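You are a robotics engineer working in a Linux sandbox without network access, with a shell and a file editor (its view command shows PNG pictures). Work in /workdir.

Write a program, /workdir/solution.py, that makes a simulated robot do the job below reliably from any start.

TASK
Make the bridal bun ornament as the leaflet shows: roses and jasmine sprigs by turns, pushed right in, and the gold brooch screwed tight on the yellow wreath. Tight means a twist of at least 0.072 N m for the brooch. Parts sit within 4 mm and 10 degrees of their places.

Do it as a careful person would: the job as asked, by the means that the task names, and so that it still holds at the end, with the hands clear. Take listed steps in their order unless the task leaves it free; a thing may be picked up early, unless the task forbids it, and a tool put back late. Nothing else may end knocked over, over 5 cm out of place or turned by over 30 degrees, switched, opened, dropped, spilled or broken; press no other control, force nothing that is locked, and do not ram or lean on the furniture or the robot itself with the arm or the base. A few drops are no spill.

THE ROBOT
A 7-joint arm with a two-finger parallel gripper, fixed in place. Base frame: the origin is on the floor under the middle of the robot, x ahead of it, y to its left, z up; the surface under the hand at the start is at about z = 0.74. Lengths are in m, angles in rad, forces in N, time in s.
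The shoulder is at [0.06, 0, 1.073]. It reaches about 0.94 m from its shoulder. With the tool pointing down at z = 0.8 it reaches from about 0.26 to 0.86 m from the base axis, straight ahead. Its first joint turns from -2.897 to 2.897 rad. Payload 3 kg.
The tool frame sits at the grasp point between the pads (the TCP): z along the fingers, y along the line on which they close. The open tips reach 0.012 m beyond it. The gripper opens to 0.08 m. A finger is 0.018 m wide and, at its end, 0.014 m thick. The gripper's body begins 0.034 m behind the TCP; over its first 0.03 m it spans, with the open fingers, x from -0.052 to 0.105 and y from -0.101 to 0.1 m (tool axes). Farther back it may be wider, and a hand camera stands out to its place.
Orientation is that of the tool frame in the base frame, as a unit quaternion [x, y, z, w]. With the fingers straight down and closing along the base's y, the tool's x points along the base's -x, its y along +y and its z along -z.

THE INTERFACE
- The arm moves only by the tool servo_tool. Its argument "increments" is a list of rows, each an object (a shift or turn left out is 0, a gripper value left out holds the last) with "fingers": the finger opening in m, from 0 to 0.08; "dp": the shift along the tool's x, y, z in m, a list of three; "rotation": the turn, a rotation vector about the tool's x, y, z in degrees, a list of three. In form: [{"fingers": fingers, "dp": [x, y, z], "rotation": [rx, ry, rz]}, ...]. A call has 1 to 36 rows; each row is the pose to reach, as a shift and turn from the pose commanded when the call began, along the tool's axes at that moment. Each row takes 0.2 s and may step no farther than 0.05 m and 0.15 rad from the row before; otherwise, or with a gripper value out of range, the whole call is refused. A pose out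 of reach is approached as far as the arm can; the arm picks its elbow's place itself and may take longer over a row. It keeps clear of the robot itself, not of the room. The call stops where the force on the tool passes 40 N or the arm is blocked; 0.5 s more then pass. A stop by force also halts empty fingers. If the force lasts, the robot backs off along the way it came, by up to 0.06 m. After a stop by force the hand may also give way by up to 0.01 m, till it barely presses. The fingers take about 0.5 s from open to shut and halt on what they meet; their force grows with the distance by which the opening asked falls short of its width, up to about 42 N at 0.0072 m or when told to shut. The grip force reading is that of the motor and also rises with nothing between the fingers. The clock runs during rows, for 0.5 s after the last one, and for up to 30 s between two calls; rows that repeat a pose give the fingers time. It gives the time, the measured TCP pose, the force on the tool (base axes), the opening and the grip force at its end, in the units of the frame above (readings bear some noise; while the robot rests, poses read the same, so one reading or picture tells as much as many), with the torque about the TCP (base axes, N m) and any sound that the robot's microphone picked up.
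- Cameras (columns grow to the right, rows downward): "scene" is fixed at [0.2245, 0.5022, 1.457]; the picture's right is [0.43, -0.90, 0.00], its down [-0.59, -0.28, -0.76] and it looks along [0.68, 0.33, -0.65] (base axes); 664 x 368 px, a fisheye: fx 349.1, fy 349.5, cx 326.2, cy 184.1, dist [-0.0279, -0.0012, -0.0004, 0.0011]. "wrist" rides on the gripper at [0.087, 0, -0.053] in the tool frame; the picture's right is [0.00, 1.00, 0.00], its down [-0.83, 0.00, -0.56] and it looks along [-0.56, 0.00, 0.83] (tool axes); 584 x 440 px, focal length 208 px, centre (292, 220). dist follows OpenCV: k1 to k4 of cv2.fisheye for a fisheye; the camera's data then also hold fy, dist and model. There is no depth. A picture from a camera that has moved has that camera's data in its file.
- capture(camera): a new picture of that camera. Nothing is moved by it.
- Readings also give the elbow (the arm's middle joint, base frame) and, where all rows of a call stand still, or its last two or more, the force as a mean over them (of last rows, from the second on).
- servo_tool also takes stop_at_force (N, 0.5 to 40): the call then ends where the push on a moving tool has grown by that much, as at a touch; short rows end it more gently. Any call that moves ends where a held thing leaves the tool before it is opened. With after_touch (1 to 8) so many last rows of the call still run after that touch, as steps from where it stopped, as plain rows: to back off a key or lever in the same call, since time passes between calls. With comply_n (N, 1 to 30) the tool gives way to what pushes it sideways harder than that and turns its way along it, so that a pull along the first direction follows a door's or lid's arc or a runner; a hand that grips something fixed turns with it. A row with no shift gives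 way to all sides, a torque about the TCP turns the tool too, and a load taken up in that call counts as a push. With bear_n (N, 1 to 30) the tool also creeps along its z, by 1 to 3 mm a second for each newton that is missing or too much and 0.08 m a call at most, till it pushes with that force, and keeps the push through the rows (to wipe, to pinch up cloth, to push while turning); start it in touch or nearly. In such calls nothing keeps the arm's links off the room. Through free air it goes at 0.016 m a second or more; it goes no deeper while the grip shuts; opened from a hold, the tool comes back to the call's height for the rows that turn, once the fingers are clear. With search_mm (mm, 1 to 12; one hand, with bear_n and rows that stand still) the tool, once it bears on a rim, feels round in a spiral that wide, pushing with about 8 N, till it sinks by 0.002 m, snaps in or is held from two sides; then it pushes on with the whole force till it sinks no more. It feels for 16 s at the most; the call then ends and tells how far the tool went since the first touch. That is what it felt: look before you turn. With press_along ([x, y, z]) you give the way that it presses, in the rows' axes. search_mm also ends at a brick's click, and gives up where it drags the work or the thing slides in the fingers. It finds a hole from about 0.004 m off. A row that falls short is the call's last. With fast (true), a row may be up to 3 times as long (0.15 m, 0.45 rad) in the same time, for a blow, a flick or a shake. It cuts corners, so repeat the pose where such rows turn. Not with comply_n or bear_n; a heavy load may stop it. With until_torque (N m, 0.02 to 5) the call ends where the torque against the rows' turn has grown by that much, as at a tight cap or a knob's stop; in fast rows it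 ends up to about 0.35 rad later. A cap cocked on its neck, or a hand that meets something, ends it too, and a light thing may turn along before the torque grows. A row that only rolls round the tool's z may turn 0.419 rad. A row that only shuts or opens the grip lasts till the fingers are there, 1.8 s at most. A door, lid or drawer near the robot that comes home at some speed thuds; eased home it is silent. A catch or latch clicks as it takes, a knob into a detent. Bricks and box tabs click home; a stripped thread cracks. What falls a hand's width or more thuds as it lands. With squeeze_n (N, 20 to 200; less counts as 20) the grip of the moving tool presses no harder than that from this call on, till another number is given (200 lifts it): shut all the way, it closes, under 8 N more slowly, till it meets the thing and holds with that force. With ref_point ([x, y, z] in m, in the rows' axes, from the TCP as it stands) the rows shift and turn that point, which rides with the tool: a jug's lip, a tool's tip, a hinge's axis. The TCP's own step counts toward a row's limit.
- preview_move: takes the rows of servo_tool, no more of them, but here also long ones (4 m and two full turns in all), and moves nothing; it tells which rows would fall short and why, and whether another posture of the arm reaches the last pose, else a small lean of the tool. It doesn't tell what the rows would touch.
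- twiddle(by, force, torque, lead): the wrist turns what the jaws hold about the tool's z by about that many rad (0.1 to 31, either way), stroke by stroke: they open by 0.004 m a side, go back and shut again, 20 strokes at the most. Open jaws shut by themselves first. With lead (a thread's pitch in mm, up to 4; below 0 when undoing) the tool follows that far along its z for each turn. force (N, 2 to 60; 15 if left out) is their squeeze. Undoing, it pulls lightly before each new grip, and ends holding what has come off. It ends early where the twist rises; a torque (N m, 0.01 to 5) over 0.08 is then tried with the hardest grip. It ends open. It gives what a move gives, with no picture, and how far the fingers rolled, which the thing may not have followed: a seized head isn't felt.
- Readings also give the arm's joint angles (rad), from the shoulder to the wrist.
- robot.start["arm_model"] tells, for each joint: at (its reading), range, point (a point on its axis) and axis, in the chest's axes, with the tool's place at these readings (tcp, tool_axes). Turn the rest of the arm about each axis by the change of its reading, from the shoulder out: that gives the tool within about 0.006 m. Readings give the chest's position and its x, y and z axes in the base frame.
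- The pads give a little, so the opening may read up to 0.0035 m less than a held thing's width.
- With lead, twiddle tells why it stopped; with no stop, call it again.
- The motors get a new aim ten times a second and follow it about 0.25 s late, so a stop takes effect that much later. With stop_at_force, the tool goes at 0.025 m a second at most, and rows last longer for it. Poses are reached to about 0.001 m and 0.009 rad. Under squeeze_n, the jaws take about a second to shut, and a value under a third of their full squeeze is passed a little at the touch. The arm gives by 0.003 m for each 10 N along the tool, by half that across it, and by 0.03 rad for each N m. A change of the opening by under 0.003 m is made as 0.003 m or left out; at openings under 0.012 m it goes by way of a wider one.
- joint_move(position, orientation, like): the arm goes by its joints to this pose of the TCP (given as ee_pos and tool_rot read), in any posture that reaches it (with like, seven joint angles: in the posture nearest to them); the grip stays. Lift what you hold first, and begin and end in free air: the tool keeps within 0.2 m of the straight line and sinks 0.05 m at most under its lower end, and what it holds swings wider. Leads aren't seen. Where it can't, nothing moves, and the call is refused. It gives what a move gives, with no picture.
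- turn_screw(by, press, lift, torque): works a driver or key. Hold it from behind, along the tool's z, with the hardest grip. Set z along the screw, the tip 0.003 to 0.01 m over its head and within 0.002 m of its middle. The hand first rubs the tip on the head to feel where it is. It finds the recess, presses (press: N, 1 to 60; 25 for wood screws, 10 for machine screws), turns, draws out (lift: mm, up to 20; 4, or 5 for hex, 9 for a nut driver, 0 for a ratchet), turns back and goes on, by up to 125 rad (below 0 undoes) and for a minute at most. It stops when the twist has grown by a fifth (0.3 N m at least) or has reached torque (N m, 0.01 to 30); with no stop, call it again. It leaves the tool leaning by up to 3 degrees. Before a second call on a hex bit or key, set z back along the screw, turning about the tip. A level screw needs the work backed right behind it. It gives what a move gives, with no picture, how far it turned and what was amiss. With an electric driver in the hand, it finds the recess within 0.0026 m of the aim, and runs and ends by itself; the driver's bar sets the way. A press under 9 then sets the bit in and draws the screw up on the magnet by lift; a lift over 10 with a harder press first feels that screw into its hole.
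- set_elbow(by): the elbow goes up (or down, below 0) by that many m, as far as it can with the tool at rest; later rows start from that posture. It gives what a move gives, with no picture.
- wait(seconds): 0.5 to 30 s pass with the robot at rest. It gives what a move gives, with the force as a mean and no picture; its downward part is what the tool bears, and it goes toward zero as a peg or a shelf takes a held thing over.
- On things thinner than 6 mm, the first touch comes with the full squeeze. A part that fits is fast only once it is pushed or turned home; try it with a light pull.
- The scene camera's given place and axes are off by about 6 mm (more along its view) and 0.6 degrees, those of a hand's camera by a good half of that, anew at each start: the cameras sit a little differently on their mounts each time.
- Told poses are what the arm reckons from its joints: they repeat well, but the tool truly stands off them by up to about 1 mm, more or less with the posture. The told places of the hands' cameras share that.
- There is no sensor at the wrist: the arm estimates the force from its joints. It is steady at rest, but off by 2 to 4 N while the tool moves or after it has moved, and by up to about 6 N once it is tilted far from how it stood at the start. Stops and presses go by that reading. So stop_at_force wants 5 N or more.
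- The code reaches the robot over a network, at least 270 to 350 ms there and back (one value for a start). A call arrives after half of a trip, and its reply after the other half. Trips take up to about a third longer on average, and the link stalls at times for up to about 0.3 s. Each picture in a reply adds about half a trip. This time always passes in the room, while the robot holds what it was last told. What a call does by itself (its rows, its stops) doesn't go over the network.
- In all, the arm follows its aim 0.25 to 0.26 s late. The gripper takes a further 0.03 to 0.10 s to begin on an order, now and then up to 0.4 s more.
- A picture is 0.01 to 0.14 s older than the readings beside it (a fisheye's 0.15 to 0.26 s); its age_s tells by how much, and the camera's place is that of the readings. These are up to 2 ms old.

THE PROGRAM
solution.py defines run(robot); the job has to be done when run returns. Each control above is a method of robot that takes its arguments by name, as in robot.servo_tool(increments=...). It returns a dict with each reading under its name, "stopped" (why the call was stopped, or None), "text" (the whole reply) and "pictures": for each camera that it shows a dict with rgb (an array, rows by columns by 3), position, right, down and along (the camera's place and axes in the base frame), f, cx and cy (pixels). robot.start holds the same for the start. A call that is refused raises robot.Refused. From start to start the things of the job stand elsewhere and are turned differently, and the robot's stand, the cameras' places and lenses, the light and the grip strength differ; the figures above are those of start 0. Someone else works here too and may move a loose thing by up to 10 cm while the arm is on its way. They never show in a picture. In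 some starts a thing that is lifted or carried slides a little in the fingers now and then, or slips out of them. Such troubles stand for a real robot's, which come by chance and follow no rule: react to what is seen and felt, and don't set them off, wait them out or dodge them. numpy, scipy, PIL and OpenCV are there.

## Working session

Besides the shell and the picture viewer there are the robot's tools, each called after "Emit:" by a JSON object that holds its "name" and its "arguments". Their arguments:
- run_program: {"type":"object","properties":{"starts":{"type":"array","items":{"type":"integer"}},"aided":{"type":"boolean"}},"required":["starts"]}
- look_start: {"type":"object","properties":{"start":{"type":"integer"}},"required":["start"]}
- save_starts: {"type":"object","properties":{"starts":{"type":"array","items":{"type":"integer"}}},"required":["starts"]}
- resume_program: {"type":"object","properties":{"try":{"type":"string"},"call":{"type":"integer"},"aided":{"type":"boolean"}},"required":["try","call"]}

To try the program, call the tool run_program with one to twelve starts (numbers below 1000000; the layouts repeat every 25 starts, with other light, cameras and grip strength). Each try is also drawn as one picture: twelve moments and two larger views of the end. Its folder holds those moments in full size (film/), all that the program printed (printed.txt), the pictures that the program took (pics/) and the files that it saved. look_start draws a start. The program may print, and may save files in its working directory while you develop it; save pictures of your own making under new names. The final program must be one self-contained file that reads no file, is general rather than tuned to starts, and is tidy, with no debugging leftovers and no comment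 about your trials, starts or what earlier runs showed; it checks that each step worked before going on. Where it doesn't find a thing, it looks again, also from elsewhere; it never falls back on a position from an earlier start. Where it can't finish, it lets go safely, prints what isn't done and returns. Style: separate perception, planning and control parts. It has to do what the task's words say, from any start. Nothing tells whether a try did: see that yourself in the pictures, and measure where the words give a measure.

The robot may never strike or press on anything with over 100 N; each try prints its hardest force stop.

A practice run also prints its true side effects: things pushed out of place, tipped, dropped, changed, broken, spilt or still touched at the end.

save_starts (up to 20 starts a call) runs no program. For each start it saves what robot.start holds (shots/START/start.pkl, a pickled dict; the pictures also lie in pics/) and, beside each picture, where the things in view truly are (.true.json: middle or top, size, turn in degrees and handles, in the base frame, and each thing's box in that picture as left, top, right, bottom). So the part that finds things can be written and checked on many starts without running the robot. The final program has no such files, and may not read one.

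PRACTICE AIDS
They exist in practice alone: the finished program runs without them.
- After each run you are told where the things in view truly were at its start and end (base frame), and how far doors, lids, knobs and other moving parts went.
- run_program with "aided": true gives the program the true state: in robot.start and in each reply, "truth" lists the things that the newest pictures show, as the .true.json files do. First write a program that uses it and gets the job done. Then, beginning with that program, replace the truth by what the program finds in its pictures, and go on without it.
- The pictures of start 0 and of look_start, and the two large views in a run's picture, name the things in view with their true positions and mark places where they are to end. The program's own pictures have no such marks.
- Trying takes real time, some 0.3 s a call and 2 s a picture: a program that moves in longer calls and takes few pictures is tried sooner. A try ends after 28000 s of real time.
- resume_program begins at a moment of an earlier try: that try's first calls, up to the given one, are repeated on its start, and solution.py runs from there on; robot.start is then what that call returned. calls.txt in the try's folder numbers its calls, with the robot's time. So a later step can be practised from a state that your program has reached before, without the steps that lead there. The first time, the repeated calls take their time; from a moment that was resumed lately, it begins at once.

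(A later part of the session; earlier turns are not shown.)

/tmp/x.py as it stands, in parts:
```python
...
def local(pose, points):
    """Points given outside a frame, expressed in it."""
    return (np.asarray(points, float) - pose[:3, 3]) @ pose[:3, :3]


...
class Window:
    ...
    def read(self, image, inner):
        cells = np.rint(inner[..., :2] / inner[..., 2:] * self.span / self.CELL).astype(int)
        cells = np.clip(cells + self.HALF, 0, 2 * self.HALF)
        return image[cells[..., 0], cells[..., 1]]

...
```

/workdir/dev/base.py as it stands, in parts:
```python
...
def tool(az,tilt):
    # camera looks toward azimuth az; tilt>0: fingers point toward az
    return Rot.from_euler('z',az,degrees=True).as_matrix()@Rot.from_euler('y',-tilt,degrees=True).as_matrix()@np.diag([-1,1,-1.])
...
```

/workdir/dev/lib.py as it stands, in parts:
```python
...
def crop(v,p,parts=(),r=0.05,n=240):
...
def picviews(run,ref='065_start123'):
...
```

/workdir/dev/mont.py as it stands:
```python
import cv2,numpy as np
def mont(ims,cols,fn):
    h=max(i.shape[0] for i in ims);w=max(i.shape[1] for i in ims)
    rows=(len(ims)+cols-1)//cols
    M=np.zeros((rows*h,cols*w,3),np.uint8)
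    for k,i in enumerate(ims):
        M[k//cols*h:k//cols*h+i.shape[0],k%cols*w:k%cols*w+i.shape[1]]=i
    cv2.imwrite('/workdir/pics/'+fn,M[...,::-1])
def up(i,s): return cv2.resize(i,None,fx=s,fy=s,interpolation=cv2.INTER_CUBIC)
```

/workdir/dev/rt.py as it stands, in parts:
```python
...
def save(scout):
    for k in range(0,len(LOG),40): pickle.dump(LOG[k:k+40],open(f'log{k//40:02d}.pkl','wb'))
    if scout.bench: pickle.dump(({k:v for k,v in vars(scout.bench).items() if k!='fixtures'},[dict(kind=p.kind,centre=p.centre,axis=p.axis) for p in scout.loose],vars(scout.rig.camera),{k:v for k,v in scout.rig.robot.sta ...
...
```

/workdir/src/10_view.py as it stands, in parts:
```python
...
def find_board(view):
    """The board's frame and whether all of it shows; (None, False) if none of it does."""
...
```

Emit:
{"name": "run_program", "arguments": {"starts": [174,175,176,177,178,179,180,181,182,183,184,185]}}

```text
start 174: the program ran to its end; ended at 1515 s after 619 calls; force stops 0; side effects: none; picture: runs/078_start174/film.png
truly, at the start (base frame, m): rose pin middle [0.558, 0.288, 0.765], turned -41.0 degrees; jasmine sprig middle [0.523, 0.483, 0.765], turned -125.0 degrees; rose pin middle [0.35, 0.827, 0.766], turned 142.0 degrees; jasmine sprig middle [0.469, 0.686, 0.765], turned 13.0 degrees; rose pin middle [0.5, 0.345, 0.765], turned 42.0 degrees; jasmine sprig middle [0.349, 0.751, 0.765], turned -9.0 degrees; rose pin middle [0.346, 0.439, 0.766], turned -20.0 degrees; jasmine sprig middle [0.501, 0.296, 0.764], turned -47.0 degrees; rose pin middle [0.188, 0.737, 0.757], turned 142.0 degrees; jasmine sprig middle [0.59, 0.377, 0.765], turned 35.0 degrees; crown wreath middle [0.248, 0.739, 0.768], turned -45.0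 degrees; brooch middle [0.634, 0.354, 0.771], turned 135.0 degrees; bun pad middle [0.45, 0.552, 0.793], turned -45.0 degrees; bun board middle [0.443, 0.544, 0.759], turned -45.0 degrees
truly, at the end (base frame, m): rose pin middle [0.495, 0.564, 0.81], turned 70.0 degrees; jasmine sprig middle [0.478, 0.587, 0.811], turned 78.0 degrees; rose pin middle [0.406, 0.565, 0.81], turned 110.0 degrees; jasmine sprig middle [0.494, 0.535, 0.81], turned 146.0 degrees; rose pin middle [0.45, 0.596, 0.81], turned -175.0 degrees; jasmine sprig middle [0.45, 0.504, 0.81], turned -105.0 degrees; rose pin middle [0.423, 0.512, 0.81], turned -106.0 degrees; jasmine sprig middle [0.406, 0.536, 0.81], turned -129.0 degrees; rose pin middle [0.478, 0.512, 0.81], turned 177.0 degrees; jasmine sprig middle [0.424, 0.587, 0.811], turned 100.0 degrees; crown wreath middle [0.451, 0.55, 0.821], turned -52.0 degrees; brooch middle [0.45, 0.55, 0.836], turned -109.0 degrees; bun pad middle [0.45, 0.55, 0.793], turned -54.0 degrees; bun board middle [0.443, 0.545, 0.759], turned -45.0 degrees; bun ornament leaflet middle [0.637, 0.761, 0.873], turned -41.0 degrees
Trying again: the brooch is not in the fingers.
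The ornament is finished.

start 175: the program ran to its end; ended at 1310 s after 536 calls; force stops 0; side effects: none; picture: runs/078_start175/film.png
truly, at the start (base frame, m): rose pin middle [0.274, 0.438, 0.766], turned -33.0 degrees; jasmine sprig middle [0.467, 0.449, 0.78], turned -5.0 degrees; rose pin middle [0.142, 0.662, 0.765], turned -47.0 degrees; jasmine sprig middle [0.334, 0.783, 0.749], turned 102.0 degrees; rose pin middle [0.098, 0.724, 0.757], turned -12.0 degrees; jasmine sprig middle [0.28, 0.787, 0.765], turned -144.0 degrees; rose pin middle [0.527, 0.3, 0.765], turned -171.0 degrees; jasmine sprig middle [0.398, 0.413, 0.778], turned -86.0 degrees; rose pin middle [0.23, 0.828, 0.765], turned 6.0 degrees; jasmine sprig middle [0.471, 0.32, 0.765], turned -56.0 degrees; crown wreath middle [0.177, 0.739, 0.768], turned -45.0 degrees; brooch middle [0.563, 0.354, 0.771], turned 135.0 degrees
truly, at the end (base frame, m): rose pin middle [0.423, 0.574, 0.81], turned -127.0 degrees; jasmine sprig middle [0.35, 0.585, 0.811], turned -18.0 degrees; rose pin middle [0.375, 0.598, 0.81], turned 26.0 degrees; jasmine sprig middle [0.427, 0.545, 0.81], turned 154.0 degrees; rose pin middle [0.415, 0.52, 0.81], turned -13.0 degrees; jasmine sprig middle [0.341, 0.532, 0.811], turned 66.0 degrees; rose pin middle [0.361, 0.511, 0.81], turned -26.0 degrees; jasmine sprig middle [0.403, 0.594, 0.81], turned 3.0 degrees; rose pin middle [0.336, 0.56, 0.81], turned -95.0 degrees; jasmine sprig middle [0.389, 0.507, 0.81], turned -64.0 degrees; crown wreath middle [0.382, 0.553, 0.821], turned -116.0 degrees; brooch middle [0.382, 0.553, 0.836], turned 178.0 degrees; bun pad middle [0.382, 0.553, 0.793], turned -45.0 degrees; bun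 board middle [0.372, 0.545, 0.759], turned -45.0 degrees; bun ornament leaflet middle [0.559, 0.745, 0.873], turned -44.0 degrees
Trying again: the rose is not in the fingers.
The ornament is finished.

start 176: the program ran to its end; ended at 1437 s after 561 calls; force stops 0; side effects: none; picture: runs/078_start176/film.png
truly, at the start (base frame, m): rose pin middle [0.725, 0.285, 0.753], turned 166.0 degrees; jasmine sprig middle [0.475, 0.407, 0.765], turned 52.0 degrees; rose pin middle [0.327, 0.72, 0.778], turned -44.0 degrees; jasmine sprig middle [0.511, 0.662, 0.766], turned 54.0 degrees; rose pin middle [0.275, 0.433, 0.766], turned 154.0 degrees; jasmine sprig middle [0.297, 0.725, 0.765], turned -54.0 degrees; rose pin middle [0.416, 0.322, 0.756], turned -95.0 degrees; jasmine sprig middle [0.355, 0.344, 0.749], turned -171.0 degrees; rose pin middle [0.342, 0.39, 0.749], turned 79.0 degrees; jasmine sprig middle [0.507, 0.306, 0.765], turned -161.0 degrees; crown wreath middle [0.213, 0.704, 0.768], turned -45.0 degrees; brooch middle [0.598, 0.318, 0.771], turned 135.0 degrees; bun pad middle [0.414, 0.516, 0.793], turned -45.0 degrees; bun board middle [0.407, 0.509, 0.759], turned -45.0 degrees
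truly, at the end (base frame, m): rose pin middle [0.367, 0.523, 0.81], turned 3.0 degrees; jasmine sprig middle [0.435, 0.555, 0.81], turned 56.0 degrees; rose pin middle [0.406, 0.561, 0.81], turned -30.0 degrees; jasmine sprig middle [0.419, 0.469, 0.81], turned 175.0 degrees; rose pin middle [0.445, 0.481, 0.81], turned 114.0 degrees; jasmine sprig middle [0.371, 0.495, 0.81], turned 34.0 degrees; rose pin middle [0.455, 0.535, 0.81], turned -140.0 degrees; jasmine sprig middle [0.381, 0.548, 0.81], turned 152.0 degrees; rose pin middle [0.391, 0.474, 0.81], turned -32.0 degrees; jasmine sprig middle [0.458, 0.507, 0.81], turned -172.0 degrees; crown wreath middle [0.413, 0.514, 0.821], turned -96.0 degrees; brooch middle [0.413, 0.515, 0.836], turned -152.0 degrees; bun pad middle [0.413, 0.515, 0.793], turned -46.0 degrees; bun board middle [0.407, 0.509, 0.759], turned -45.0 degrees; bun ornament leaflet middle [0.603, 0.736, 0.873], turned -55.0 degrees
The ornament is finished.

start 177: the program ran to its end; ended at 1377 s after 552 calls; force stops 0; side effects: none; picture: runs/078_start177/film.png
truly, at the start (base frame, m): rose pin middle [0.653, 0.366, 0.756], turned 10.0 degrees; jasmine sprig middle [0.548, 0.437, 0.765], turned 124.0 degrees; rose pin middle [0.293, 0.436, 0.749], turned 49.0 degrees; jasmine sprig middle [0.402, 0.747, 0.765], turned -37.0 degrees; rose pin middle [0.367, 0.694, 0.765], turned -140.0 degrees; jasmine sprig middle [0.308, 0.717, 0.765], turned -16.0 degrees; rose pin middle [0.405, 0.321, 0.753], turned 28.0 degrees; jasmine sprig middle [0.4, 0.406, 0.766], turned 83.0 degrees; rose pin middle [0.458, 0.688, 0.765], turned -131.0 degrees; jasmine sprig middle [0.51, 0.366, 0.765], turned -125.0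 degrees; crown wreath middle [0.213, 0.774, 0.768], turned -45.0 degrees; brooch middle [0.598, 0.389, 0.771], turned 135.0 degrees
truly, at the end (base frame, m): rose pin middle [0.456, 0.606, 0.81], turned -58.0 degrees; jasmine sprig middle [0.423, 0.54, 0.81], turned -92.0 degrees; rose pin middle [0.369, 0.592, 0.81], turned -70.0 degrees; jasmine sprig middle [0.461, 0.578, 0.81], turned 156.0 degrees; rose pin middle [0.448, 0.553, 0.81], turned 78.0 degrees; jasmine sprig middle [0.374, 0.564, 0.81], turned 0.0 degrees; rose pin middle [0.395, 0.543, 0.81], turned 122.0 degrees; jasmine sprig middle [0.383, 0.618, 0.81], turned -174.0 degrees; rose pin middle [0.408, 0.631, 0.81], turned -139.0 degrees; jasmine sprig middle [0.436, 0.626, 0.81], turned -140.0 degrees; crown wreath middle [0.416, 0.585, 0.821], turned 156.0 degrees; brooch middle [0.415, 0.585, 0.836], turned -143.0 degrees; bun pad middle [0.415, 0.585, 0.793], turned -45.0 degrees; bun board middle [0.407, 0.58, 0.759], turned -45.0 degrees; bun ornament leaflet middle [0.595, 0.789, 0.873], turned -51.0 degrees
The ornament is finished.

start 178: the program ran to its end; ended at 1318 s after 528 calls; force stops 0; side effects: none; picture: runs/078_start178/film.png
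truly, at the start (base frame, m): rose pin middle [0.324, 0.452, 0.753], turned -65.0 degrees; jasmine sprig middle [0.467, 0.52, 0.78], turned -5.0 degrees; rose pin middle [0.371, 0.825, 0.753], turned 84.0 degrees; jasmine sprig middle [0.318, 0.732, 0.765], turned 122.0 degrees; rose pin middle [0.271, 0.572, 0.765], turned -160.0 degrees; jasmine sprig middle [0.304, 0.82, 0.765], turned -37.0 degrees; rose pin middle [0.508, 0.362, 0.765], turned 48.0 degrees; jasmine sprig middle [0.391, 0.439, 0.757], turned -97.0 degrees; rose pin middle [0.506, 0.651, 0.756], turned 44.0 degrees; jasmine sprig middle [0.446, 0.379, 0.765], turned 151.0 degrees; crown wreath middle [0.177, 0.81, 0.768], turned -45.0 degrees; brooch middle [0.563, 0.424, 0.771], turned 135.0 degrees
truly, at the end (base frame, m): rose pin middle [0.425, 0.639, 0.81], turned 6.0 degrees; jasmine sprig middle [0.354, 0.659, 0.811], turned 83.0 degrees; rose pin middle [0.411, 0.587, 0.81], turned 1.0 degrees; jasmine sprig middle [0.427, 0.61, 0.81], turned -146.0 degrees; rose pin middle [0.357, 0.584, 0.81], turned -65.0 degrees; jasmine sprig middle [0.339, 0.607, 0.81], turned -10.0 degrees; rose pin middle [0.38, 0.669, 0.81], turned -176.0 degrees; jasmine sprig middle [0.384, 0.577, 0.811], turned 12.0 degrees; rose pin middle [0.337, 0.635, 0.81], turned 48.0 degrees; jasmine sprig middle [0.408, 0.661, 0.811], turned 94.0 degrees; crown wreath middle [0.382, 0.624, 0.821], turned -140.0 degrees; brooch middle [0.382, 0.623, 0.836], turned -69.0 degrees; bun pad middle [0.382, 0.623, 0.793], turned -51.0 degrees; bun board middle [0.372, 0.615, 0.759], turned -45.0 degrees; bun ornament leaflet middle [0.597, 0.81, 0.873], turned -34.0 degrees
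Trying again: the jasmine has moved.
Trying again: the jasmine is not where it was.
The ornament is finished.

start 179: the program ran to its end; ended at 1219 s after 497 calls; force stops 0; side effects: none; picture: runs/078_start179/film.png
truly, at the start (base frame, m): rose pin middle [0.579, 0.29, 0.765], turned -174.0 degrees; jasmine sprig middle [0.523, 0.411, 0.765], turned 149.0 degrees; rose pin middle [0.359, 0.483, 0.765], turned -105.0 degrees; jasmine sprig middle [0.425, 0.694, 0.765], turned 156.0 degrees; rose pin middle [0.155, 0.803, 0.764], turned 176.0 degrees; jasmine sprig middle [0.364, 0.782, 0.757], turned 154.0 degrees; rose pin middle [0.688, 0.386, 0.765], turned -138.0 degrees; jasmine sprig middle [0.544, 0.366, 0.765], turned -118.0 degrees; rose pin middle [0.419, 0.347, 0.749], turned 2.0 degrees; jasmine sprig middle [0.441, 0.311, 0.766], turned 112.0 degrees; crown wreath middle [0.248, 0.739, 0.768], turned -45.0 degrees; brooch middle [0.634, 0.354, 0.771], turned 135.0 degrees; bun pad middle [0.45, 0.552, 0.793], turned -45.0 degrees; bun board middle [0.443, 0.544, 0.759], turned -45.0 degrees
truly, at the end (base frame, m): rose pin middle [0.404, 0.574, 0.81], turned -79.0 degrees; jasmine sprig middle [0.423, 0.596, 0.811], turned 139.0 degrees; rose pin middle [0.449, 0.604, 0.81], turned 178.0 degrees; jasmine sprig middle [0.477, 0.593, 0.81], turned 78.0 degrees; rose pin middle [0.472, 0.518, 0.81], turned 158.0 degrees; jasmine sprig middle [0.444, 0.512, 0.811], turned 113.0 degrees; rose pin middle [0.418, 0.521, 0.81], turned -77.0 degrees; jasmine sprig middle [0.49, 0.541, 0.81], turned 175.0 degrees; rose pin middle [0.492, 0.569, 0.81], turned 132.0 degrees; jasmine sprig middle [0.402, 0.546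, 0.81], turned -42.0 degrees; crown wreath middle [0.447, 0.558, 0.821], turned -48.0 degrees; brooch middle [0.447, 0.557, 0.836], turned -143.0 degrees; bun pad middle [0.447, 0.557, 0.793], turned -57.0 degrees; bun board middle [0.443, 0.545, 0.759], turned -45.0 degrees; bun ornament leaflet middle [0.651, 0.717, 0.873], turned -47.0 degrees
The ornament is finished.

start 180: the program ran to its end; ended at 1551 s after 636 calls; force stops 0; side effects: none; picture: runs/078_start180/film.png
truly, at the start (base frame, m): rose pin middle [0.406, 0.742, 0.749], turned 67.0 degrees; jasmine sprig middle [0.518, 0.404, 0.765], turned 167.0 degrees; rose pin middle [0.01, 0.742, 0.764], turned 158.0 degrees; jasmine sprig middle [0.439, 0.669, 0.749], turned -47.0 degrees; rose pin middle [0.15, 0.491, 0.764], turned 16.0 degrees; jasmine sprig middle [0.309, 0.846, 0.749], turned 171.0 degrees; rose pin middle [0.505, 0.277, 0.765], turned -15.0 degrees; jasmine sprig middle [0.429, 0.277, 0.766], turned -80.0 degrees; rose pin middle [0.095, 0.643, 0.764], turned 132.0 degrees; jasmine sprig middle [0.454, 0.315, 0.765], turned 142.0 degrees; crown wreath middle [0.177, 0.739, 0.768], turned -45.0 degrees; brooch middle [0.563, 0.354, 0.771], turned 135.0 degrees
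truly, at the end (base frame, m): rose pin middle [0.411, 0.514, 0.81], turned -144.0 degrees; jasmine sprig middle [0.424, 0.539, 0.81], turned -161.0 degrees; rose pin middle [0.373, 0.594, 0.81], turned 158.0 degrees; jasmine sprig middle [0.384, 0.502, 0.81], turned 62.0 degrees; rose pin middle [0.421, 0.568, 0.81], turned -69.0 degrees; jasmine sprig middle [0.337, 0.529, 0.811], turned -160.0 degrees; rose pin middle [0.356, 0.508, 0.81], turned -99.0 degrees; jasmine sprig middle [0.347, 0.582, 0.81], turned 179.0 degrees; rose pin middle [0.333, 0.557, 0.81], turned 107.0 degrees; jasmine sprig middle [0.402, 0.589, 0.81], turned 91.0 degrees; crown wreath middle [0.38, 0.548, 0.821], turned -47.0 degrees; brooch middle [0.379, 0.548, 0.836], turned -133.0 degrees; bun pad middle [0.379, 0.548, 0.793], turned -47.0 degrees; bun board middle [0.372, 0.545, 0.759], turned -45.0 degrees; bun ornament leaflet middle [0.569, 0.766, 0.873], turned -40.0 degrees
Trying again: the rose does not go in.
Trying again: the jasmine does not go in.
The ornament is finished.

start 181: the program ran to its end; ended at 1446 s after 594 calls; force stops 0; side effects: none; picture: runs/078_start181/film.png
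truly, at the start (base frame, m): rose pin middle [0.712, 0.378, 0.765], turned -141.0 degrees; jasmine sprig middle [0.503, 0.457, 0.765], turned -94.0 degrees; rose pin middle [0.304, 0.477, 0.764], turned -75.0 degrees; jasmine sprig middle [0.392, 0.731, 0.765], turned -120.0 degrees; rose pin middle [0.223, 0.661, 0.765], turned -48.0 degrees; jasmine sprig middle [0.318, 0.725, 0.765], turned -36.0 degrees; rose pin middle [0.302, 0.612, 0.765], turned 91.0 degrees; jasmine sprig middle [0.437, 0.327, 0.766], turned -55.0 degrees; rose pin middle [0.369, 0.449, 0.756], turned -131.0 degrees; jasmine sprig middle [0.556, 0.298, 0.765], turned -144.0 degrees; crown wreath middle [0.248, 0.739, 0.768], turned -45.0 degrees; brooch middle [0.634, 0.354, 0.771], turned 135.0 degrees; bun pad middle [0.45, 0.552, 0.793], turned -45.0 degrees; bun board middle [0.443, 0.544, 0.759], turned -45.0 degrees
truly, at the end (base frame, m): rose pin middle [0.423, 0.51, 0.81], turned -36.0 degrees; jasmine sprig middle [0.492, 0.539, 0.81], turned -176.0 degrees; rose pin middle [0.477, 0.514, 0.81], turned 172.0 degrees; jasmine sprig middle [0.418, 0.585, 0.81], turned -67.0 degrees; rose pin middle [0.402, 0.561, 0.81], turned -110.0 degrees; jasmine sprig middle [0.405, 0.533, 0.811], turned -6.0 degrees; rose pin middle [0.49, 0.567, 0.81], turned 42.0 degrees; jasmine sprig middle [0.472, 0.589, 0.81], turned 169.0 degrees; rose pin middle [0.444, 0.596, 0.81], turned 80.0 degrees; jasmine sprig middle [0.45, 0.504, 0.81], turned -58.0 degrees; crown wreath middle [0.447, 0.549, 0.821], turned -40.0 degrees; brooch middle [0.447, 0.55, 0.836], turned -179.0 degrees; bun pad middle [0.447, 0.55, 0.793], turned -50.0 degrees; bun board middle [0.443, 0.545, 0.759], turned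 -45.0 degrees; bun ornament leaflet middle [0.653, 0.73, 0.873], turned -37.0 degrees
Trying again: the rose is not in the fingers.
Trying again: the jasmine is not in the fingers.
Trying again: the jasmine is not where it was.
The ornament is finished.

start 182: the program ran to its end; ended at 1827 s after 682 calls; force stops 0; side effects: none; picture: runs/078_start182/film.png
truly, at the start (base frame, m): rose pin middle [0.291, 0.429, 0.762], turned -45.0 degrees; jasmine sprig middle [0.503, 0.414, 0.78], turned -5.0 degrees; rose pin middle [0.321, 0.4, 0.764], turned 9.0 degrees; jasmine sprig middle [0.367, 0.744, 0.766], turned 76.0 degrees; rose pin middle [0.412, 0.307, 0.749], turned -109.0 degrees; jasmine sprig middle [0.32, 0.737, 0.765], turned 23.0 degrees; rose pin middle [0.699, 0.23, 0.766], turned -164.0 degrees; jasmine sprig middle [0.445, 0.34, 0.765], turned 78.0 degrees; rose pin middle [0.08, 0.735, 0.749], turned -145.0 degrees; jasmine sprig middle [0.443, 0.274, 0.752], turned 31.0 degrees; crown wreath middle [0.213, 0.704, 0.768], turned -45.0 degrees; brooch middle [0.598, 0.318, 0.771], turned 135.0 degrees
truly, at the end (base frame, m): rose pin middle [0.369, 0.526, 0.81], turned 80.0 degrees; jasmine sprig middle [0.438, 0.554, 0.811], turned -51.0 degrees; rose pin middle [0.41, 0.561, 0.81], turned 4.0 degrees; jasmine sprig middle [0.458, 0.504, 0.81], turned 63.0 degrees; rose pin middle [0.444, 0.479, 0.81], turned -145.0 degrees; jasmine sprig middle [0.417, 0.468, 0.81], turned -97.0 degrees; rose pin middle [0.389, 0.475, 0.81], turned -179.0 degrees; jasmine sprig middle [0.371, 0.498, 0.811], turned -6.0 degrees; rose pin middle [0.457, 0.532, 0.81], turned -130.0 degrees; jasmine sprig middle [0.384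, 0.55, 0.81], turned 28.0 degrees; crown wreath middle [0.414, 0.515, 0.821], turned -136.0 degrees; brooch middle [0.414, 0.515, 0.836], turned -109.0 degrees; bun pad middle [0.414, 0.515, 0.793], turned -50.0 degrees; bun board middle [0.407, 0.509, 0.759], turned -45.0 degrees; bun ornament leaflet middle [0.615, 0.716, 0.873], turned -39.0 degrees
Trying again: the jasmine is not in the fingers.
Trying again: the jasmine is not in the fingers.
Trying again: the jasmine is not in the fingers.
Trying again: the jasmine is not in the fingers.
Trying again: the jasmine is not in the fingers.
Trying again: the jasmine is not in the fingers.
The ornament is finished.

start 183: the program ran to its end; ended at 1546 s after 611 calls; force stops 0; side effects: none; picture: runs/078_start183/film.png
truly, at the start (base frame, m): rose pin middle [0.551, 0.302, 0.765], turned 70.0 degrees; jasmine sprig middle [0.487, 0.443, 0.765], turned 22.0 degrees; rose pin middle [0.476, 0.737, 0.753], turned 172.0 degrees; jasmine sprig middle [0.411, 0.814, 0.749], turned 111.0 degrees; rose pin middle [0.167, 0.573, 0.764], turned 112.0 degrees; jasmine sprig middle [0.285, 0.793, 0.765], turned -12.0 degrees; rose pin middle [0.279, 0.684, 0.765], turned -156.0 degrees; jasmine sprig middle [0.448, 0.345, 0.764], turned -57.0 degrees; rose pin middle [0.343, 0.674, 0.765], turned -170.0 degrees; jasmine sprig middle [0.496, 0.349, 0.761], turned -97.0 degrees; crown wreath middle [0.213, 0.774, 0.768], turned -45.0 degrees; brooch middle [0.598, 0.389, 0.771], turned 135.0 degrees; bun pad middle [0.414, 0.587, 0.793], turned -45.0 degrees; bun board middle [0.407, 0.58, 0.759], turned -45.0 degrees
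truly, at the end (base frame, m): rose pin middle [0.457, 0.605, 0.81], turned 76.0 degrees; jasmine sprig middle [0.384, 0.62, 0.81], turned 118.0 degrees; rose pin middle [0.41, 0.632, 0.81], turned -58.0 degrees; jasmine sprig middle [0.373, 0.567, 0.81], turned 92.0 degrees; rose pin middle [0.369, 0.595, 0.81], turned -135.0 degrees; jasmine sprig middle [0.46, 0.576, 0.81], turned 154.0 degrees; rose pin middle [0.446, 0.551, 0.81], turned 81.0 degrees; jasmine sprig middle [0.438, 0.626, 0.811], turned -55.0 degrees; rose pin middle [0.392, 0.545, 0.81], turned -28.0 degrees; jasmine sprig middle [0.42, 0.54, 0.811], turned -63.0 degrees; crown wreath middle [0.415, 0.586, 0.821], turned 66.0 degrees; brooch middle [0.415, 0.586, 0.836], turned -139.0 degrees; bun pad middle [0.415, 0.586, 0.793], turned -47.0 degrees; bun board middle [0.407, 0.58, 0.759], turned -45.0 degrees; bun ornament leaflet middle [0.595, 0.785, 0.873], turned -51.0 degrees
Trying again: the rose is not in the fingers.
Trying again: the rose is not in the fingers.
The ornament is finished.

start 184: the program ran to its end; ended at 1291 s after 532 calls; force stops 0; side effects: none; picture: runs/078_start184/film.png
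truly, at the start (base frame, m): rose pin middle [0.553, 0.16, 0.765], turned -123.0 degrees; jasmine sprig middle [0.495, 0.386, 0.765], turned -138.0 degrees; rose pin middle [0.161, 0.692, 0.764], turned -11.0 degrees; jasmine sprig middle [0.411, 0.679, 0.749], turned -97.0 degrees; rose pin middle [0.17, 0.469, 0.766], turned -129.0 degrees; jasmine sprig middle [0.294, 0.608, 0.78], turned 155.0 degrees; rose pin middle [0.449, 0.301, 0.78], turned -158.0 degrees; jasmine sprig middle [0.376, 0.265, 0.749], turned -149.0 degrees; rose pin middle [0.374, 0.621, 0.765], turned 161.0 degrees; jasmine sprig middle [0.521, 0.228, 0.765], turned 164.0 degrees; crown wreath middle [0.213, 0.633, 0.768], turned -45.0 degrees; brooch middle [0.598, 0.247, 0.771], turned 135.0 degrees; bun pad middle [0.414, 0.445, 0.793], turned -45.0 degrees; bun board middle [0.407, 0.438, 0.759], turned -45.0 degrees
truly, at the end (base frame, m): rose pin middle [0.368, 0.455, 0.81], turned -71.0 degrees; jasmine sprig middle [0.417, 0.398, 0.81], turned -67.0 degrees; rose pin middle [0.456, 0.463, 0.81], turned -68.0 degrees; jasmine sprig middle [0.458, 0.434, 0.811], turned -145.0 degrees; rose pin middle [0.444, 0.409, 0.81], turned -29.0 degrees; jasmine sprig middle [0.438, 0.484, 0.81], turned -139.0 degrees; rose pin middle [0.409, 0.491, 0.81], turned 70.0 degrees; jasmine sprig middle [0.371, 0.426, 0.81], turned 88.0 degrees; rose pin middle [0.39, 0.405, 0.81], turned 39.0 degrees; jasmine sprig middle [0.383, 0.479, 0.81], turned -30.0 degrees; crown wreath middle [0.413, 0.444, 0.821], turned -26.0 degrees; brooch middle [0.414, 0.444, 0.836], turned -93.0 degrees; bun pad middle [0.414, 0.444, 0.793], turned -49.0 degrees; bun board middle [0.407, 0.439, 0.759],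 turned -45.0 degrees; bun ornament leaflet middle [0.588, 0.66, 0.873], turned -48.0 degrees
The ornament is finished.

start 185: the program ran to its end; ended at 1519 s after 634 calls; force stops 0; side effects: none; picture: runs/078_start185/film.png
truly, at the start (base frame, m): rose pin middle [0.389, 0.378, 0.765], turned -154.0 degrees; jasmine sprig middle [0.435, 0.441, 0.765], turned 156.0 degrees; rose pin middle [0.194, 0.554, 0.765], turned -176.0 degrees; jasmine sprig middle [0.288, 0.688, 0.765], turned 178.0 degrees; rose pin middle [0.316, 0.417, 0.766], turned -48.0 degrees; jasmine sprig middle [0.275, 0.781, 0.765], turned -41.0 degrees; rose pin middle [0.385, 0.68, 0.765], turned 152.0 degrees; jasmine sprig middle [0.435, 0.344, 0.765], turned 80.0 degrees; rose pin middle [0.119, 0.811, 0.753], turned 93.0 degrees; jasmine sprig middle [0.5, 0.345, 0.765], turned 46.0 degrees; crown wreath middle [0.177, 0.739, 0.768], turned -45.0 degrees; brooch middle [0.563, 0.354, 0.771], turned 135.0 degrees; bun pad middle [0.379, 0.552, 0.793], turned -45.0 degrees
truly, at the end (base frame, m): rose pin middle [0.354, 0.511, 0.81], turned -37.0 degrees; jasmine sprig middle [0.355, 0.586, 0.81], turned 14.0 degrees; rose pin middle [0.408, 0.511, 0.81], turned -139.0 degrees; jasmine sprig middle [0.337, 0.535, 0.81], turned 23.0 degrees; rose pin middle [0.381, 0.595, 0.81], turned 180.0 degrees; jasmine sprig middle [0.409, 0.586, 0.81], turned -121.0 degrees; rose pin middle [0.425, 0.563, 0.81], turned -137.0 degrees; jasmine sprig middle [0.381, 0.503, 0.81], turned -106.0 degrees; rose pin middle [0.337, 0.563, 0.81], turned -169.0 degrees; jasmine sprig middle [0.425, 0.534, 0.81], turned 147.0 degrees; crown wreath middle [0.381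, 0.548, 0.821], turned -54.0 degrees; brooch middle [0.381, 0.549, 0.836], turned -136.0 degrees; bun pad middle [0.381, 0.549, 0.793], turned -54.0 degrees; bun board middle [0.372, 0.545, 0.759], turned -45.0 degrees; bun ornament leaflet middle [0.575, 0.739, 0.873], turned -38.0 degrees
Trying again: the jasmine is not where it was.
The ornament is finished.
```

```bash
cd /workdir && cut -c1-260 dev/w23.py | (head -4; echo ...; tail -14); cat dev/w22.py; python dev/w22.py 078
```

```text
import numpy as np, sys
def check(name, s):
    v=np.array(s.split(),float); pins=v[:30].reshape(10,3); c=v[30:32]
    d=pins[:,:2]-c; a=np.degrees(np.arctan2(d[:,1],d[:,0]))%360; o=np.argsort(a)
...
import sys,glob,json
from PIL import Image, ImageDraw
run=sys.argv[1]
dirs=sorted(glob.glob(f'runs/{run}_start*'))
W=Image.new('RGB',(4*400,3*400))
for k,d in enumerate(dirs):
    ps=sorted(glob.glob(d+'/pics/*wrist.png'))
    im=Image.open(ps[-2]).convert('RGB').crop((292-130,220-130,292+130,220+130)).resize((400,400),Image.LANCZOS)
    im=im.point(lambda v:int(255*(v/255)**0.7))
    ImageDraw.Draw(im).text((4,4),d[-3:],fill=(255,255,0))
    W.paste(im,((k%4)*400,(k//4)*400))
W.save(f'/tmp/end_{run}.png')
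```

```bash
cd /workdir && cat dev/w23.py
```

```text
import numpy as np, sys
def check(name, s):
    v=np.array(s.split(),float); pins=v[:30].reshape(10,3); c=v[30:32]
    d=pins[:,:2]-c; a=np.degrees(np.arctan2(d[:,1],d[:,0]))%360; o=np.argsort(a)
    alt=np.all(np.diff(o%2)!=0)
    a0=np.mean(a[o]-36*np.arange(10)); ideal=np.radians(a0+36*np.arange(10))
    home=np.c_[c+46*np.c_[np.cos(ideal),np.sin(ideal)],np.full(10,810.)]
    print(name,'by turns',alt,'worst mm %.1f'%np.linalg.norm(pins[o]-home,axis=1).max())
for l in open(sys.argv[1]):
    if l.strip(): check(*l.split(':'))
```

View /tmp/end_078.png

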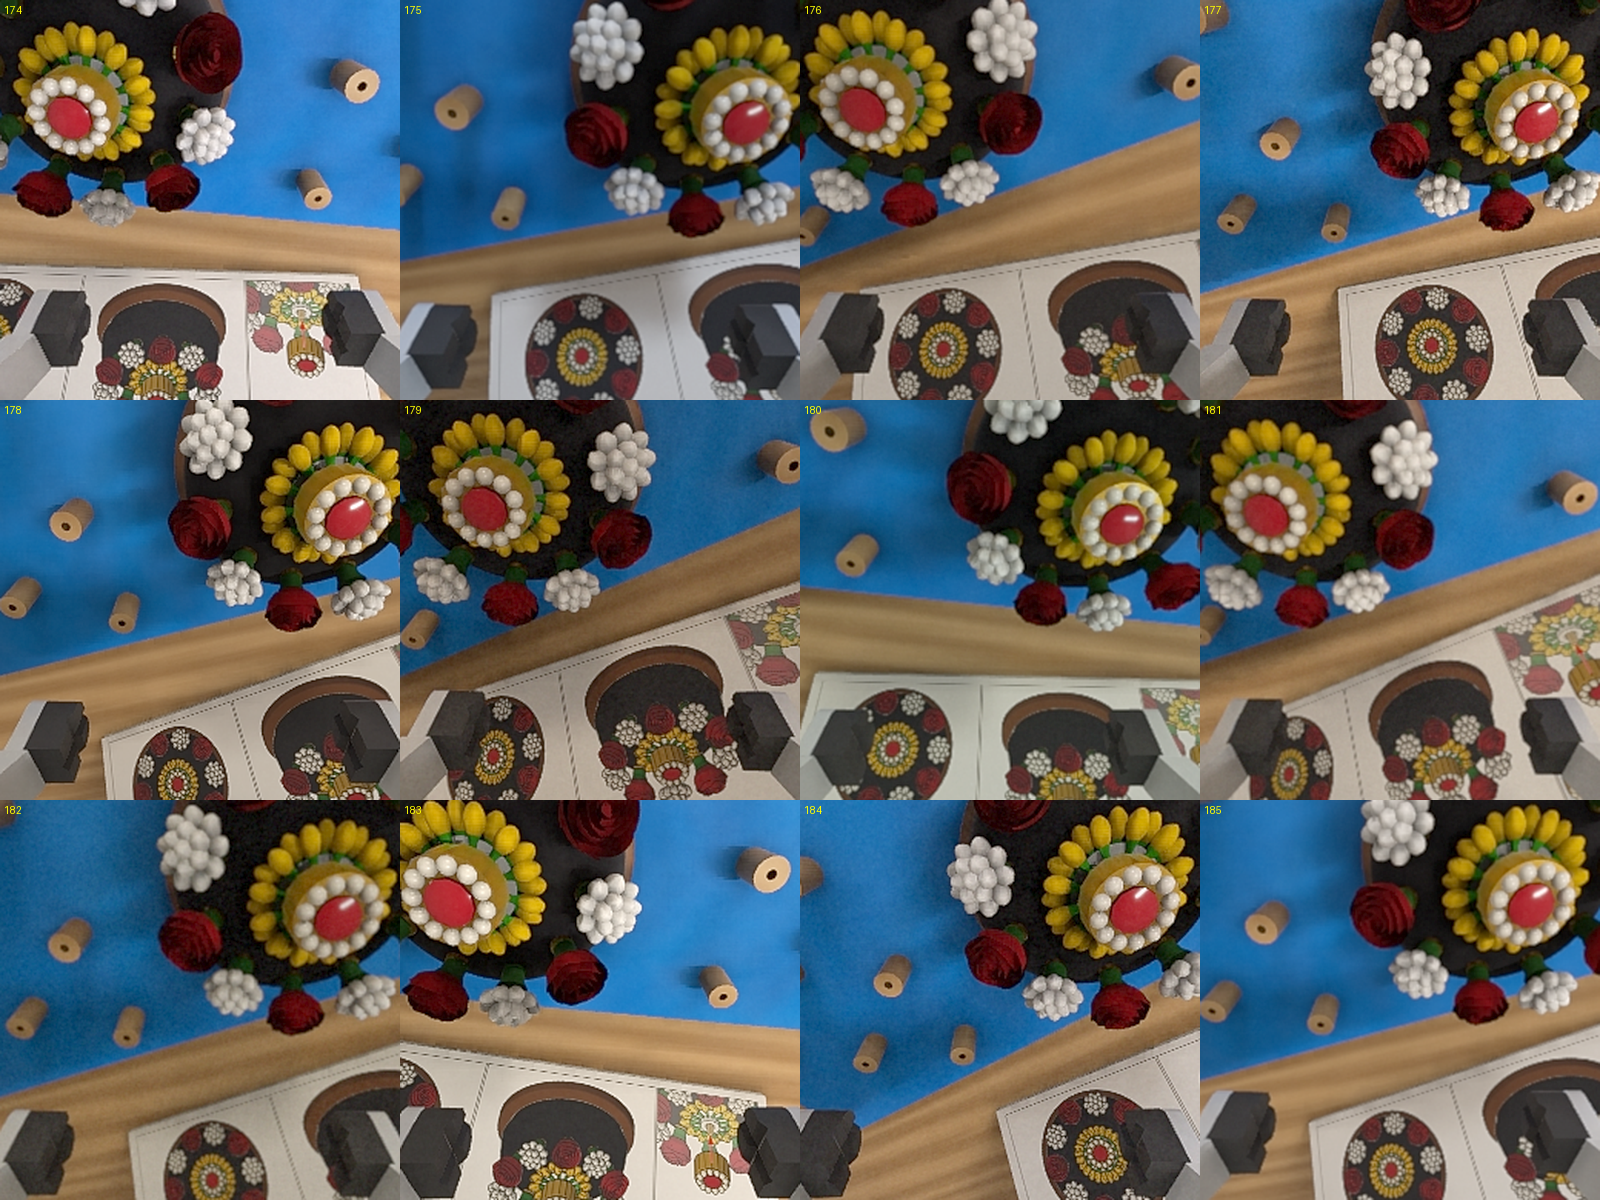

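```bash
cd /workdir && cat > /tmp/t078.txt <<'E'
174: 495 564 810 478 587 811 406 565 810 494 535 810 450 596 810 450 504 810 423 512 810 406 536 810 478 512 810 424 587 811 450 550
175: 423 574 810 350 585 811 375 598 810 427 545 810 415 520 810 341 532 811 361 511 810 403 594 810 336 560 810 389 507 810 382 553
176: 367 523 810 435 555 810 406 561 810 419 469 810 445 481 810 371 495 810 455 535 810 381 548 810 391 474 810 458 507 810 413 515
177: 456 606 810 423 540 810 369 592 810 461 578 810 448 553 810 374 564 810 395 543 810 383 618 810 408 631 810 436 626 810 415 585
178: 425 639 810 354 659 811 411 587 810 427 610 810 357 584 810 339 607 810 380 669 810 384 577 811 337 635 810 408 661 811 382 623
179: 404 574 810 423 596 811 449 604 810 477 593 810 472 518 810 444 512 811 418 521 810 490 541 810 492 569 810 402 546 810 447 557
180: 411 514 810 424 539 810 373 594 810 384 502 810 421 568 810 337 529 811 356 508 810 347 582 810 333 557 810 402 589 810 379 548
181: 423 510 810 492 539 810 477 514 810 418 585 810 402 561 810 405 533 811 490 567 810 472 589 810 444 596 810 450 504 810 447 550
182: 369 526 810 438 554 811 410 561 810 458 504 810 444 479 810 417 468 810 389 475 810 371 498 811 457 532 810 384 550 810 414 515
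183: 457 605 810 384 620 810 410 632 810 373 567 810 369 595 810 460 576 810 446 551 810 438 626 811 392 545 810 420 540 811 415 586
184: 368 455 810 417 398 810 456 463 810 458 434 811 444 409 810 438 484 810 409 491 810 371 426 810 390 405 810 383 479 810 414 444
185: 354 511 810 355 586 810 408 511 810 337 535 810 381 595 810 409 586 810 425 563 810 381 503 810 337 563 810 425 534 810 381 549
E
python dev/w23.py /tmp/t078.txt; ls runs/078_start182/ ; ls runs/078_start182/pics | wc -l
```

```text
174 by turns True worst mm 1.4
175 by turns True worst mm 1.2
176 by turns True worst mm 0.9
177 by turns True worst mm 1.1
178 by turns True worst mm 1.2
179 by turns True worst mm 1.4
180 by turns True worst mm 1.1
181 by turns True worst mm 1.2
182 by turns True worst mm 1.2
183 by turns True worst mm 1.1
184 by turns True worst mm 1.5
185 by turns True worst mm 1.0
calls.txt
film
film.png
pics
printed.txt
solution.py
346
```

View /workdir/runs/078_start182/film.png

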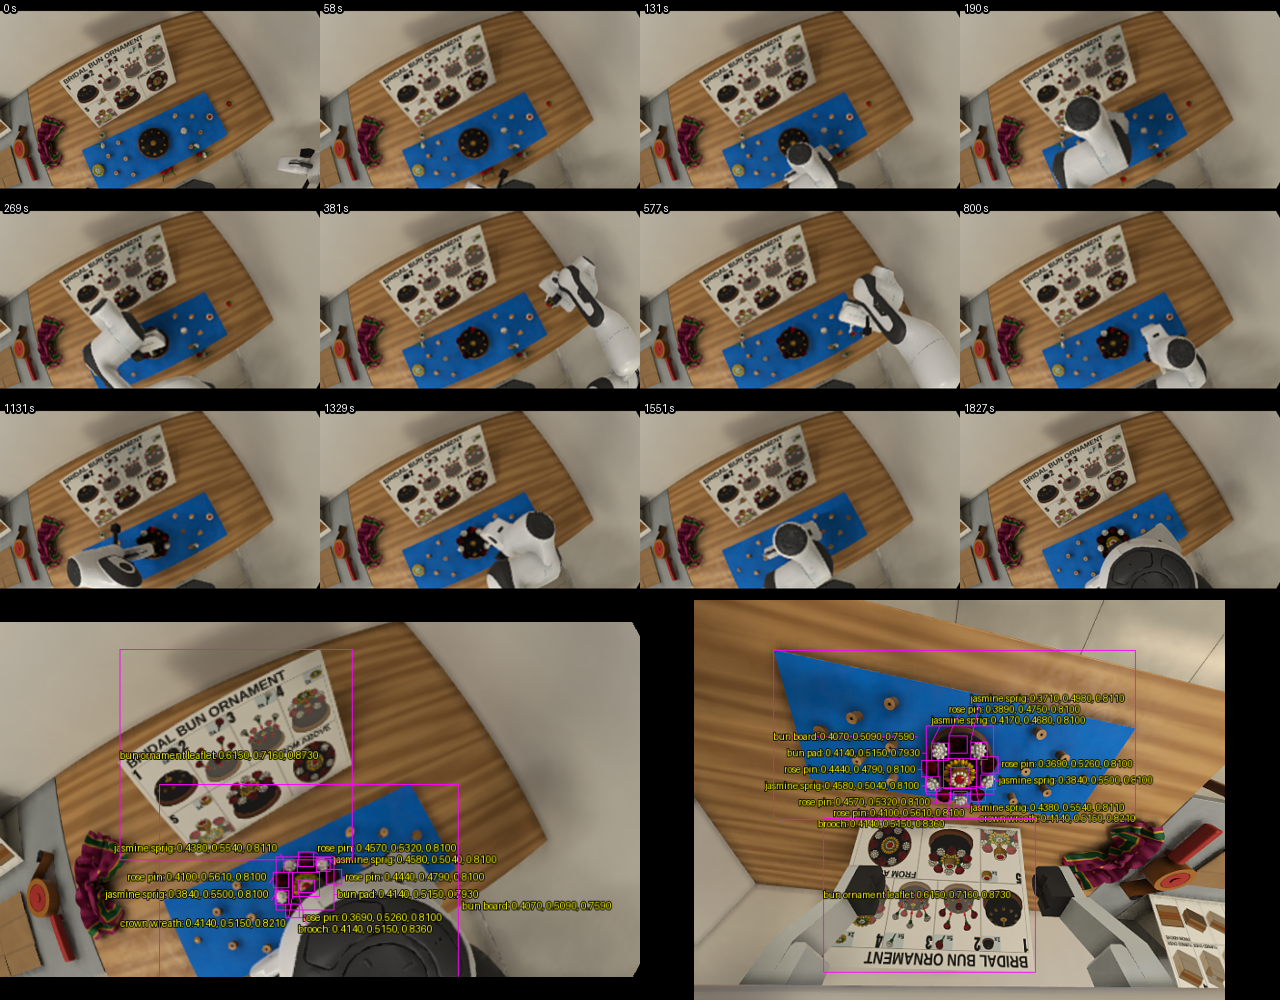

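```bash
cd /workdir && cat > dev/w29.py <<'E'
exec(open('/workdir/dev/lib.py').read())
run=sys.argv[1]
V,m=picviews(run)
caps=[l.split() for l in open(f'/workdir/runs/{run}/calls.txt') if 'capture' in l]
for k in range(4):
    board,whole=find_board(V[k])
    if whole: break
a,b=int(sys.argv[2]),int(sys.argv[3])
for n,(v,c) in enumerate(zip(V,caps)):
    if a<=float(c[1])<=b: print(n,c[0],round(float(c[1])),np.round(local(board,v.tool[:3,3])*1000).astype(int).tolist(),end=' | ')
E
python dev/w29.py 078_start182 430 1250
```

```text
48 181 436 [61, -32, 149] | 49 183 439 [-36, -50, 149] | 50 185 442 [27, -60, 119] | 51 188 447 [23, -50, 93] | 52 198 468 [53, -43, 149] | 53 200 470 [-46, -40, 148] | 54 202 480 [92, -135, 89] | 55 204 483 [158, -61, 88] | 56 212 534 [155, -216, 89] | 57 214 536 [72, -164, 87] | 58 217 541 [136, -147, 49] | 59 226 568 [252, -8, 100] | 60 228 571 [324, -78, 102] | 61 231 577 [259, -73, 60] | 62 236 589 [73, 12, 150] | 63 238 591 [-7, 73, 149] | 64 240 595 [76, 3, 118] | 65 245 602 [64, 4, 92] | 66 255 623 [73, 11, 148] | 67 257 626 [-5, 73, 148] | 68 259 632 [124, 65, 129] | 69 261 634 [207, 8, 129] | 70 264 642 [140, -3, 91] | 71 270 654 [62, -32, 148] | 72 272 657 [38, 65, 148] | 73 274 660 [-18, 74, 116] | 74 277 665 [-14, 65, 92] | 75 286 682 [33, 68, 149] | 76 288 685 [65, -26, 148] | 77 290 692 [-266, 55, 100] | 78 292 696 [-229, 83, 101] | 79 295 702 [-201, 88, 65] | 80 304 719 [-201, 88, 64] | 81 306 722 [-265, 59, 98] | 82 308 726 [-228, 86, 98] | 83 311 733 [-205, 88, 66] | 84 319 748 [-204, 87, 65] | 85 321 760 [227, -93, 87] | 86 323 762 [227, -193, 86] | 87 326 770 [182, -144, 54] | 88 334 786 [181, -144, 53] | 89 336 797 [135, -193, 87] | 90 338 800 [133, -93, 86] | 91 341 807 [181, -145, 53] | 92 351 825 [181, -144, 53] | 93 353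 834 [-239, 91, 120] | 94 355 838 [-272, 79, 100] | 95 363 890 [-290, 101, 124] | 96 365 893 [-309, 27, 99] | 97 368 898 [-246, 57, 61] | 98 378 931 [-338, -82, 100] | 99 381 935 [-267, -151, 101] | 100 384 942 [-274, -87, 59] | 101 389 954 [-57, -24, 149] | 102 391 957 [39, -54, 148] | 103 393 961 [67, -34, 116] | 104 396 966 [57, -28, 92] | 105 405 984 [18, -62, 149] | 106 407 987 [-63, -4, 149] | 107 410 1002 [226, -93, 86] | 108 412 1004 [228, -192, 87] | 109 415 1012 [182, -144, 54] | 110 426 1048 [324, -78, 100] | 111 428 1051 [252, -8, 100] | 112 431 1056 [250, -68, 63] | 113 441 1080 [332, -120, 101] | 114 443 1083 [322, -21, 100] | 115 446 1089 [284, -75, 63] | 116 452 1104 [24, 72, 150] | 117 454 1107 [-63, 21, 148] | 118 457 1118 [-70, 7, 118] | 119 460 1122 [-58, 7, 92] | 120 469 1141 [-53, -33, 149] | 121 471 1143 [46, -49, 148] | 122 473 1154 [-139, 166, 107] | 123 475 1156 [-235, 154, 107] | 124 478 1163 [-190, 129, 49] | 125 488 1196 [221, 38, 102] | 126 490 1198 [245, 133, 101] | 127 493 1204 [285, 74, 63] | 128 499 1218 [25, 72, 149] | 129 501 1221 [-62, 22, 149] | 130 503 1225 [65, 46, 117] | 131 506 1230 [56, 41, 91] | 132 516 1250 [28, 71, 149] | 
```

```bash
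cd /workdir && cat > dev/w30.py <<'E'
exec(open('/workdir/dev/lib.py').read())
from PIL import Image, ImageDraw
V,m=picviews(sys.argv[1]);ns=[int(x) for x in sys.argv[2:]]
W=Image.new('RGB',(5*300,((len(ns)+4)//5)*300))
for k,n in enumerate(ns):
    im=Image.fromarray(np.uint8(V[n].rgb)).crop((292-130,220-130,292+130,220+130)).resize((300,300),Image.LANCZOS).point(lambda v:int(255*(v/255)**0.7))
    ImageDraw.Draw(im).text((4,4),str(n),fill=(255,255,0));W.paste(im,((k%5)*300,(k//5)*300))
W.save('/tmp/m.png')
E
python dev/w30.py 078_start182 77 79 80 81 83 84 85 87 88 89 91 92 93 95 97 107 109 110 112 124; sed -n 295,360p runs/078_start182/calls.txt | awk '{printf "%s:%s:%s ",$1,$2,substr($4,1,2)}'; sed -n 1,72p src/24_grasp.py
```

```text
295:702.3:ca 296:707.2:se 297:708.8:se 298:710.7:wa 299:712.2:wa 300:714.3:se 301:715.7:wa 302:717.1:wa 303:718.6:wa 304:718.9:ca 305:722.1:se 306:722.5:ca 307:725.6:se 308:726.1:ca 309:729.1:se 310:732.6:se 311:733.0:ca 312:737.9:se 313:739.5:se 314:741.5:wa 315:743.5:se 316:744.9:wa 317:746.2:wa 318:747.7:wa 319:748.0:ca 320:759.5:se 321:760.0:ca 322:762.1:se 323:762.5:ca 324:768.5:se 325:770.1:se 326:770.5:ca 327:775.5:se 328:777.0:se 329:778.9:wa 330:781.0:se 331:782.3:wa 332:783.7:wa 333:785.1:wa 334:785.5:ca 335:796.7:se 336:797.2:ca 337:799.2:se 338:799.6:ca 339:804.9:se 340:806.6:se 341:807.0:ca 342:811.9:se 343:813.4:se 344:815.3:wa 345:816.7:wa 346:818.0:wa 347:820.1:se 348:821.5:wa 349:822.9:wa 350:824.3:wa 351:824.7:ca 352:833.5:se 353:834.0:ca 354:837.5:se 355:837.9:ca 356:869.2:se 357:871.6:se 358:876.0:se 359:882.2:se 360:883.4:se 

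@dataclass
class Grip:
    """A way to hold a part: the part in the tool's frame, how wide it is between the fingers,
    their opening while they hold it and beforehand, and what speaks against holding it so."""
    held: Part
    width: float
    pinch: float
    opening: float
    cost: float

    def pinches(self, failures):
        """The openings to shut to, one after the other till the part is held. A bloom that lies askew
        is easily crushed, so these begin wider for it, the less so the more often it has got away."""
        askew = self.held.kind in PIN_KINDS and abs(self.held.axis[1]) > 0.1
        return self.pinch + np.array((GENTLER[failures:] if askew else ()) + FIRMER)


@dataclass
class Placing:
    """Where a held part is let go: the part there, the tool's pose, the shift from there to
    where the last straight move begins, the fingers' opening after, and the seat if it is one."""
    part: Part
    pose: np.ndarray
    back: np.ndarray
    opening: float
    cost: float
    seat: object = None

    def way(self):
        return np.array([shifted(self.pose, share * self.back) for share in (1.0, 0.5, 0.0)])


@dataclass
class Pick:
    """A part, how it is to be gripped and the tool's pose for that."""
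    part: Part
    grip: Grip
    pose: np.ndarray
    cost: float

    @property
    def opening(self):
        return self.grip.opening

    def undone(self):
        """The placing that puts the part back."""
        return Placing(self.part, self.pose, HOVER * UP, self.opening, 20.0)

    def way(self):
        return self.undone().way()


def holding_poses(held, part, rolls):
    """The tool's poses that put the held part where `part` is, one for each roll about its
    axis; at no roll the tool stands the most upright."""
    inner = np.column_stack([*across(held.axis), held.axis])
    outer = np.column_stack([*across(part.axis), part.axis])
    rotations = outer @ turn(np.outer(np.add(rolls, np.pi), UP)) @ inner.T
    return frame(rotations, part.centre - rotations @ held.centre)


def aligned(pose, held, part):
    """The pose nearest to the given one that puts the held part where `part` is."""
    axis = pose[:3, :3] @ held.axis
    rotation = turn(unit(np.cross(axis, part.axis)) * angle_between(axis, part.axis)) @ pose[:3, :3]
    return frame(rotation, part.centre - rotation @ held.centre)


def grips_of(kind, slant):
    """The square grips of a part whose underside points `slant` off the fingers, towards the
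```

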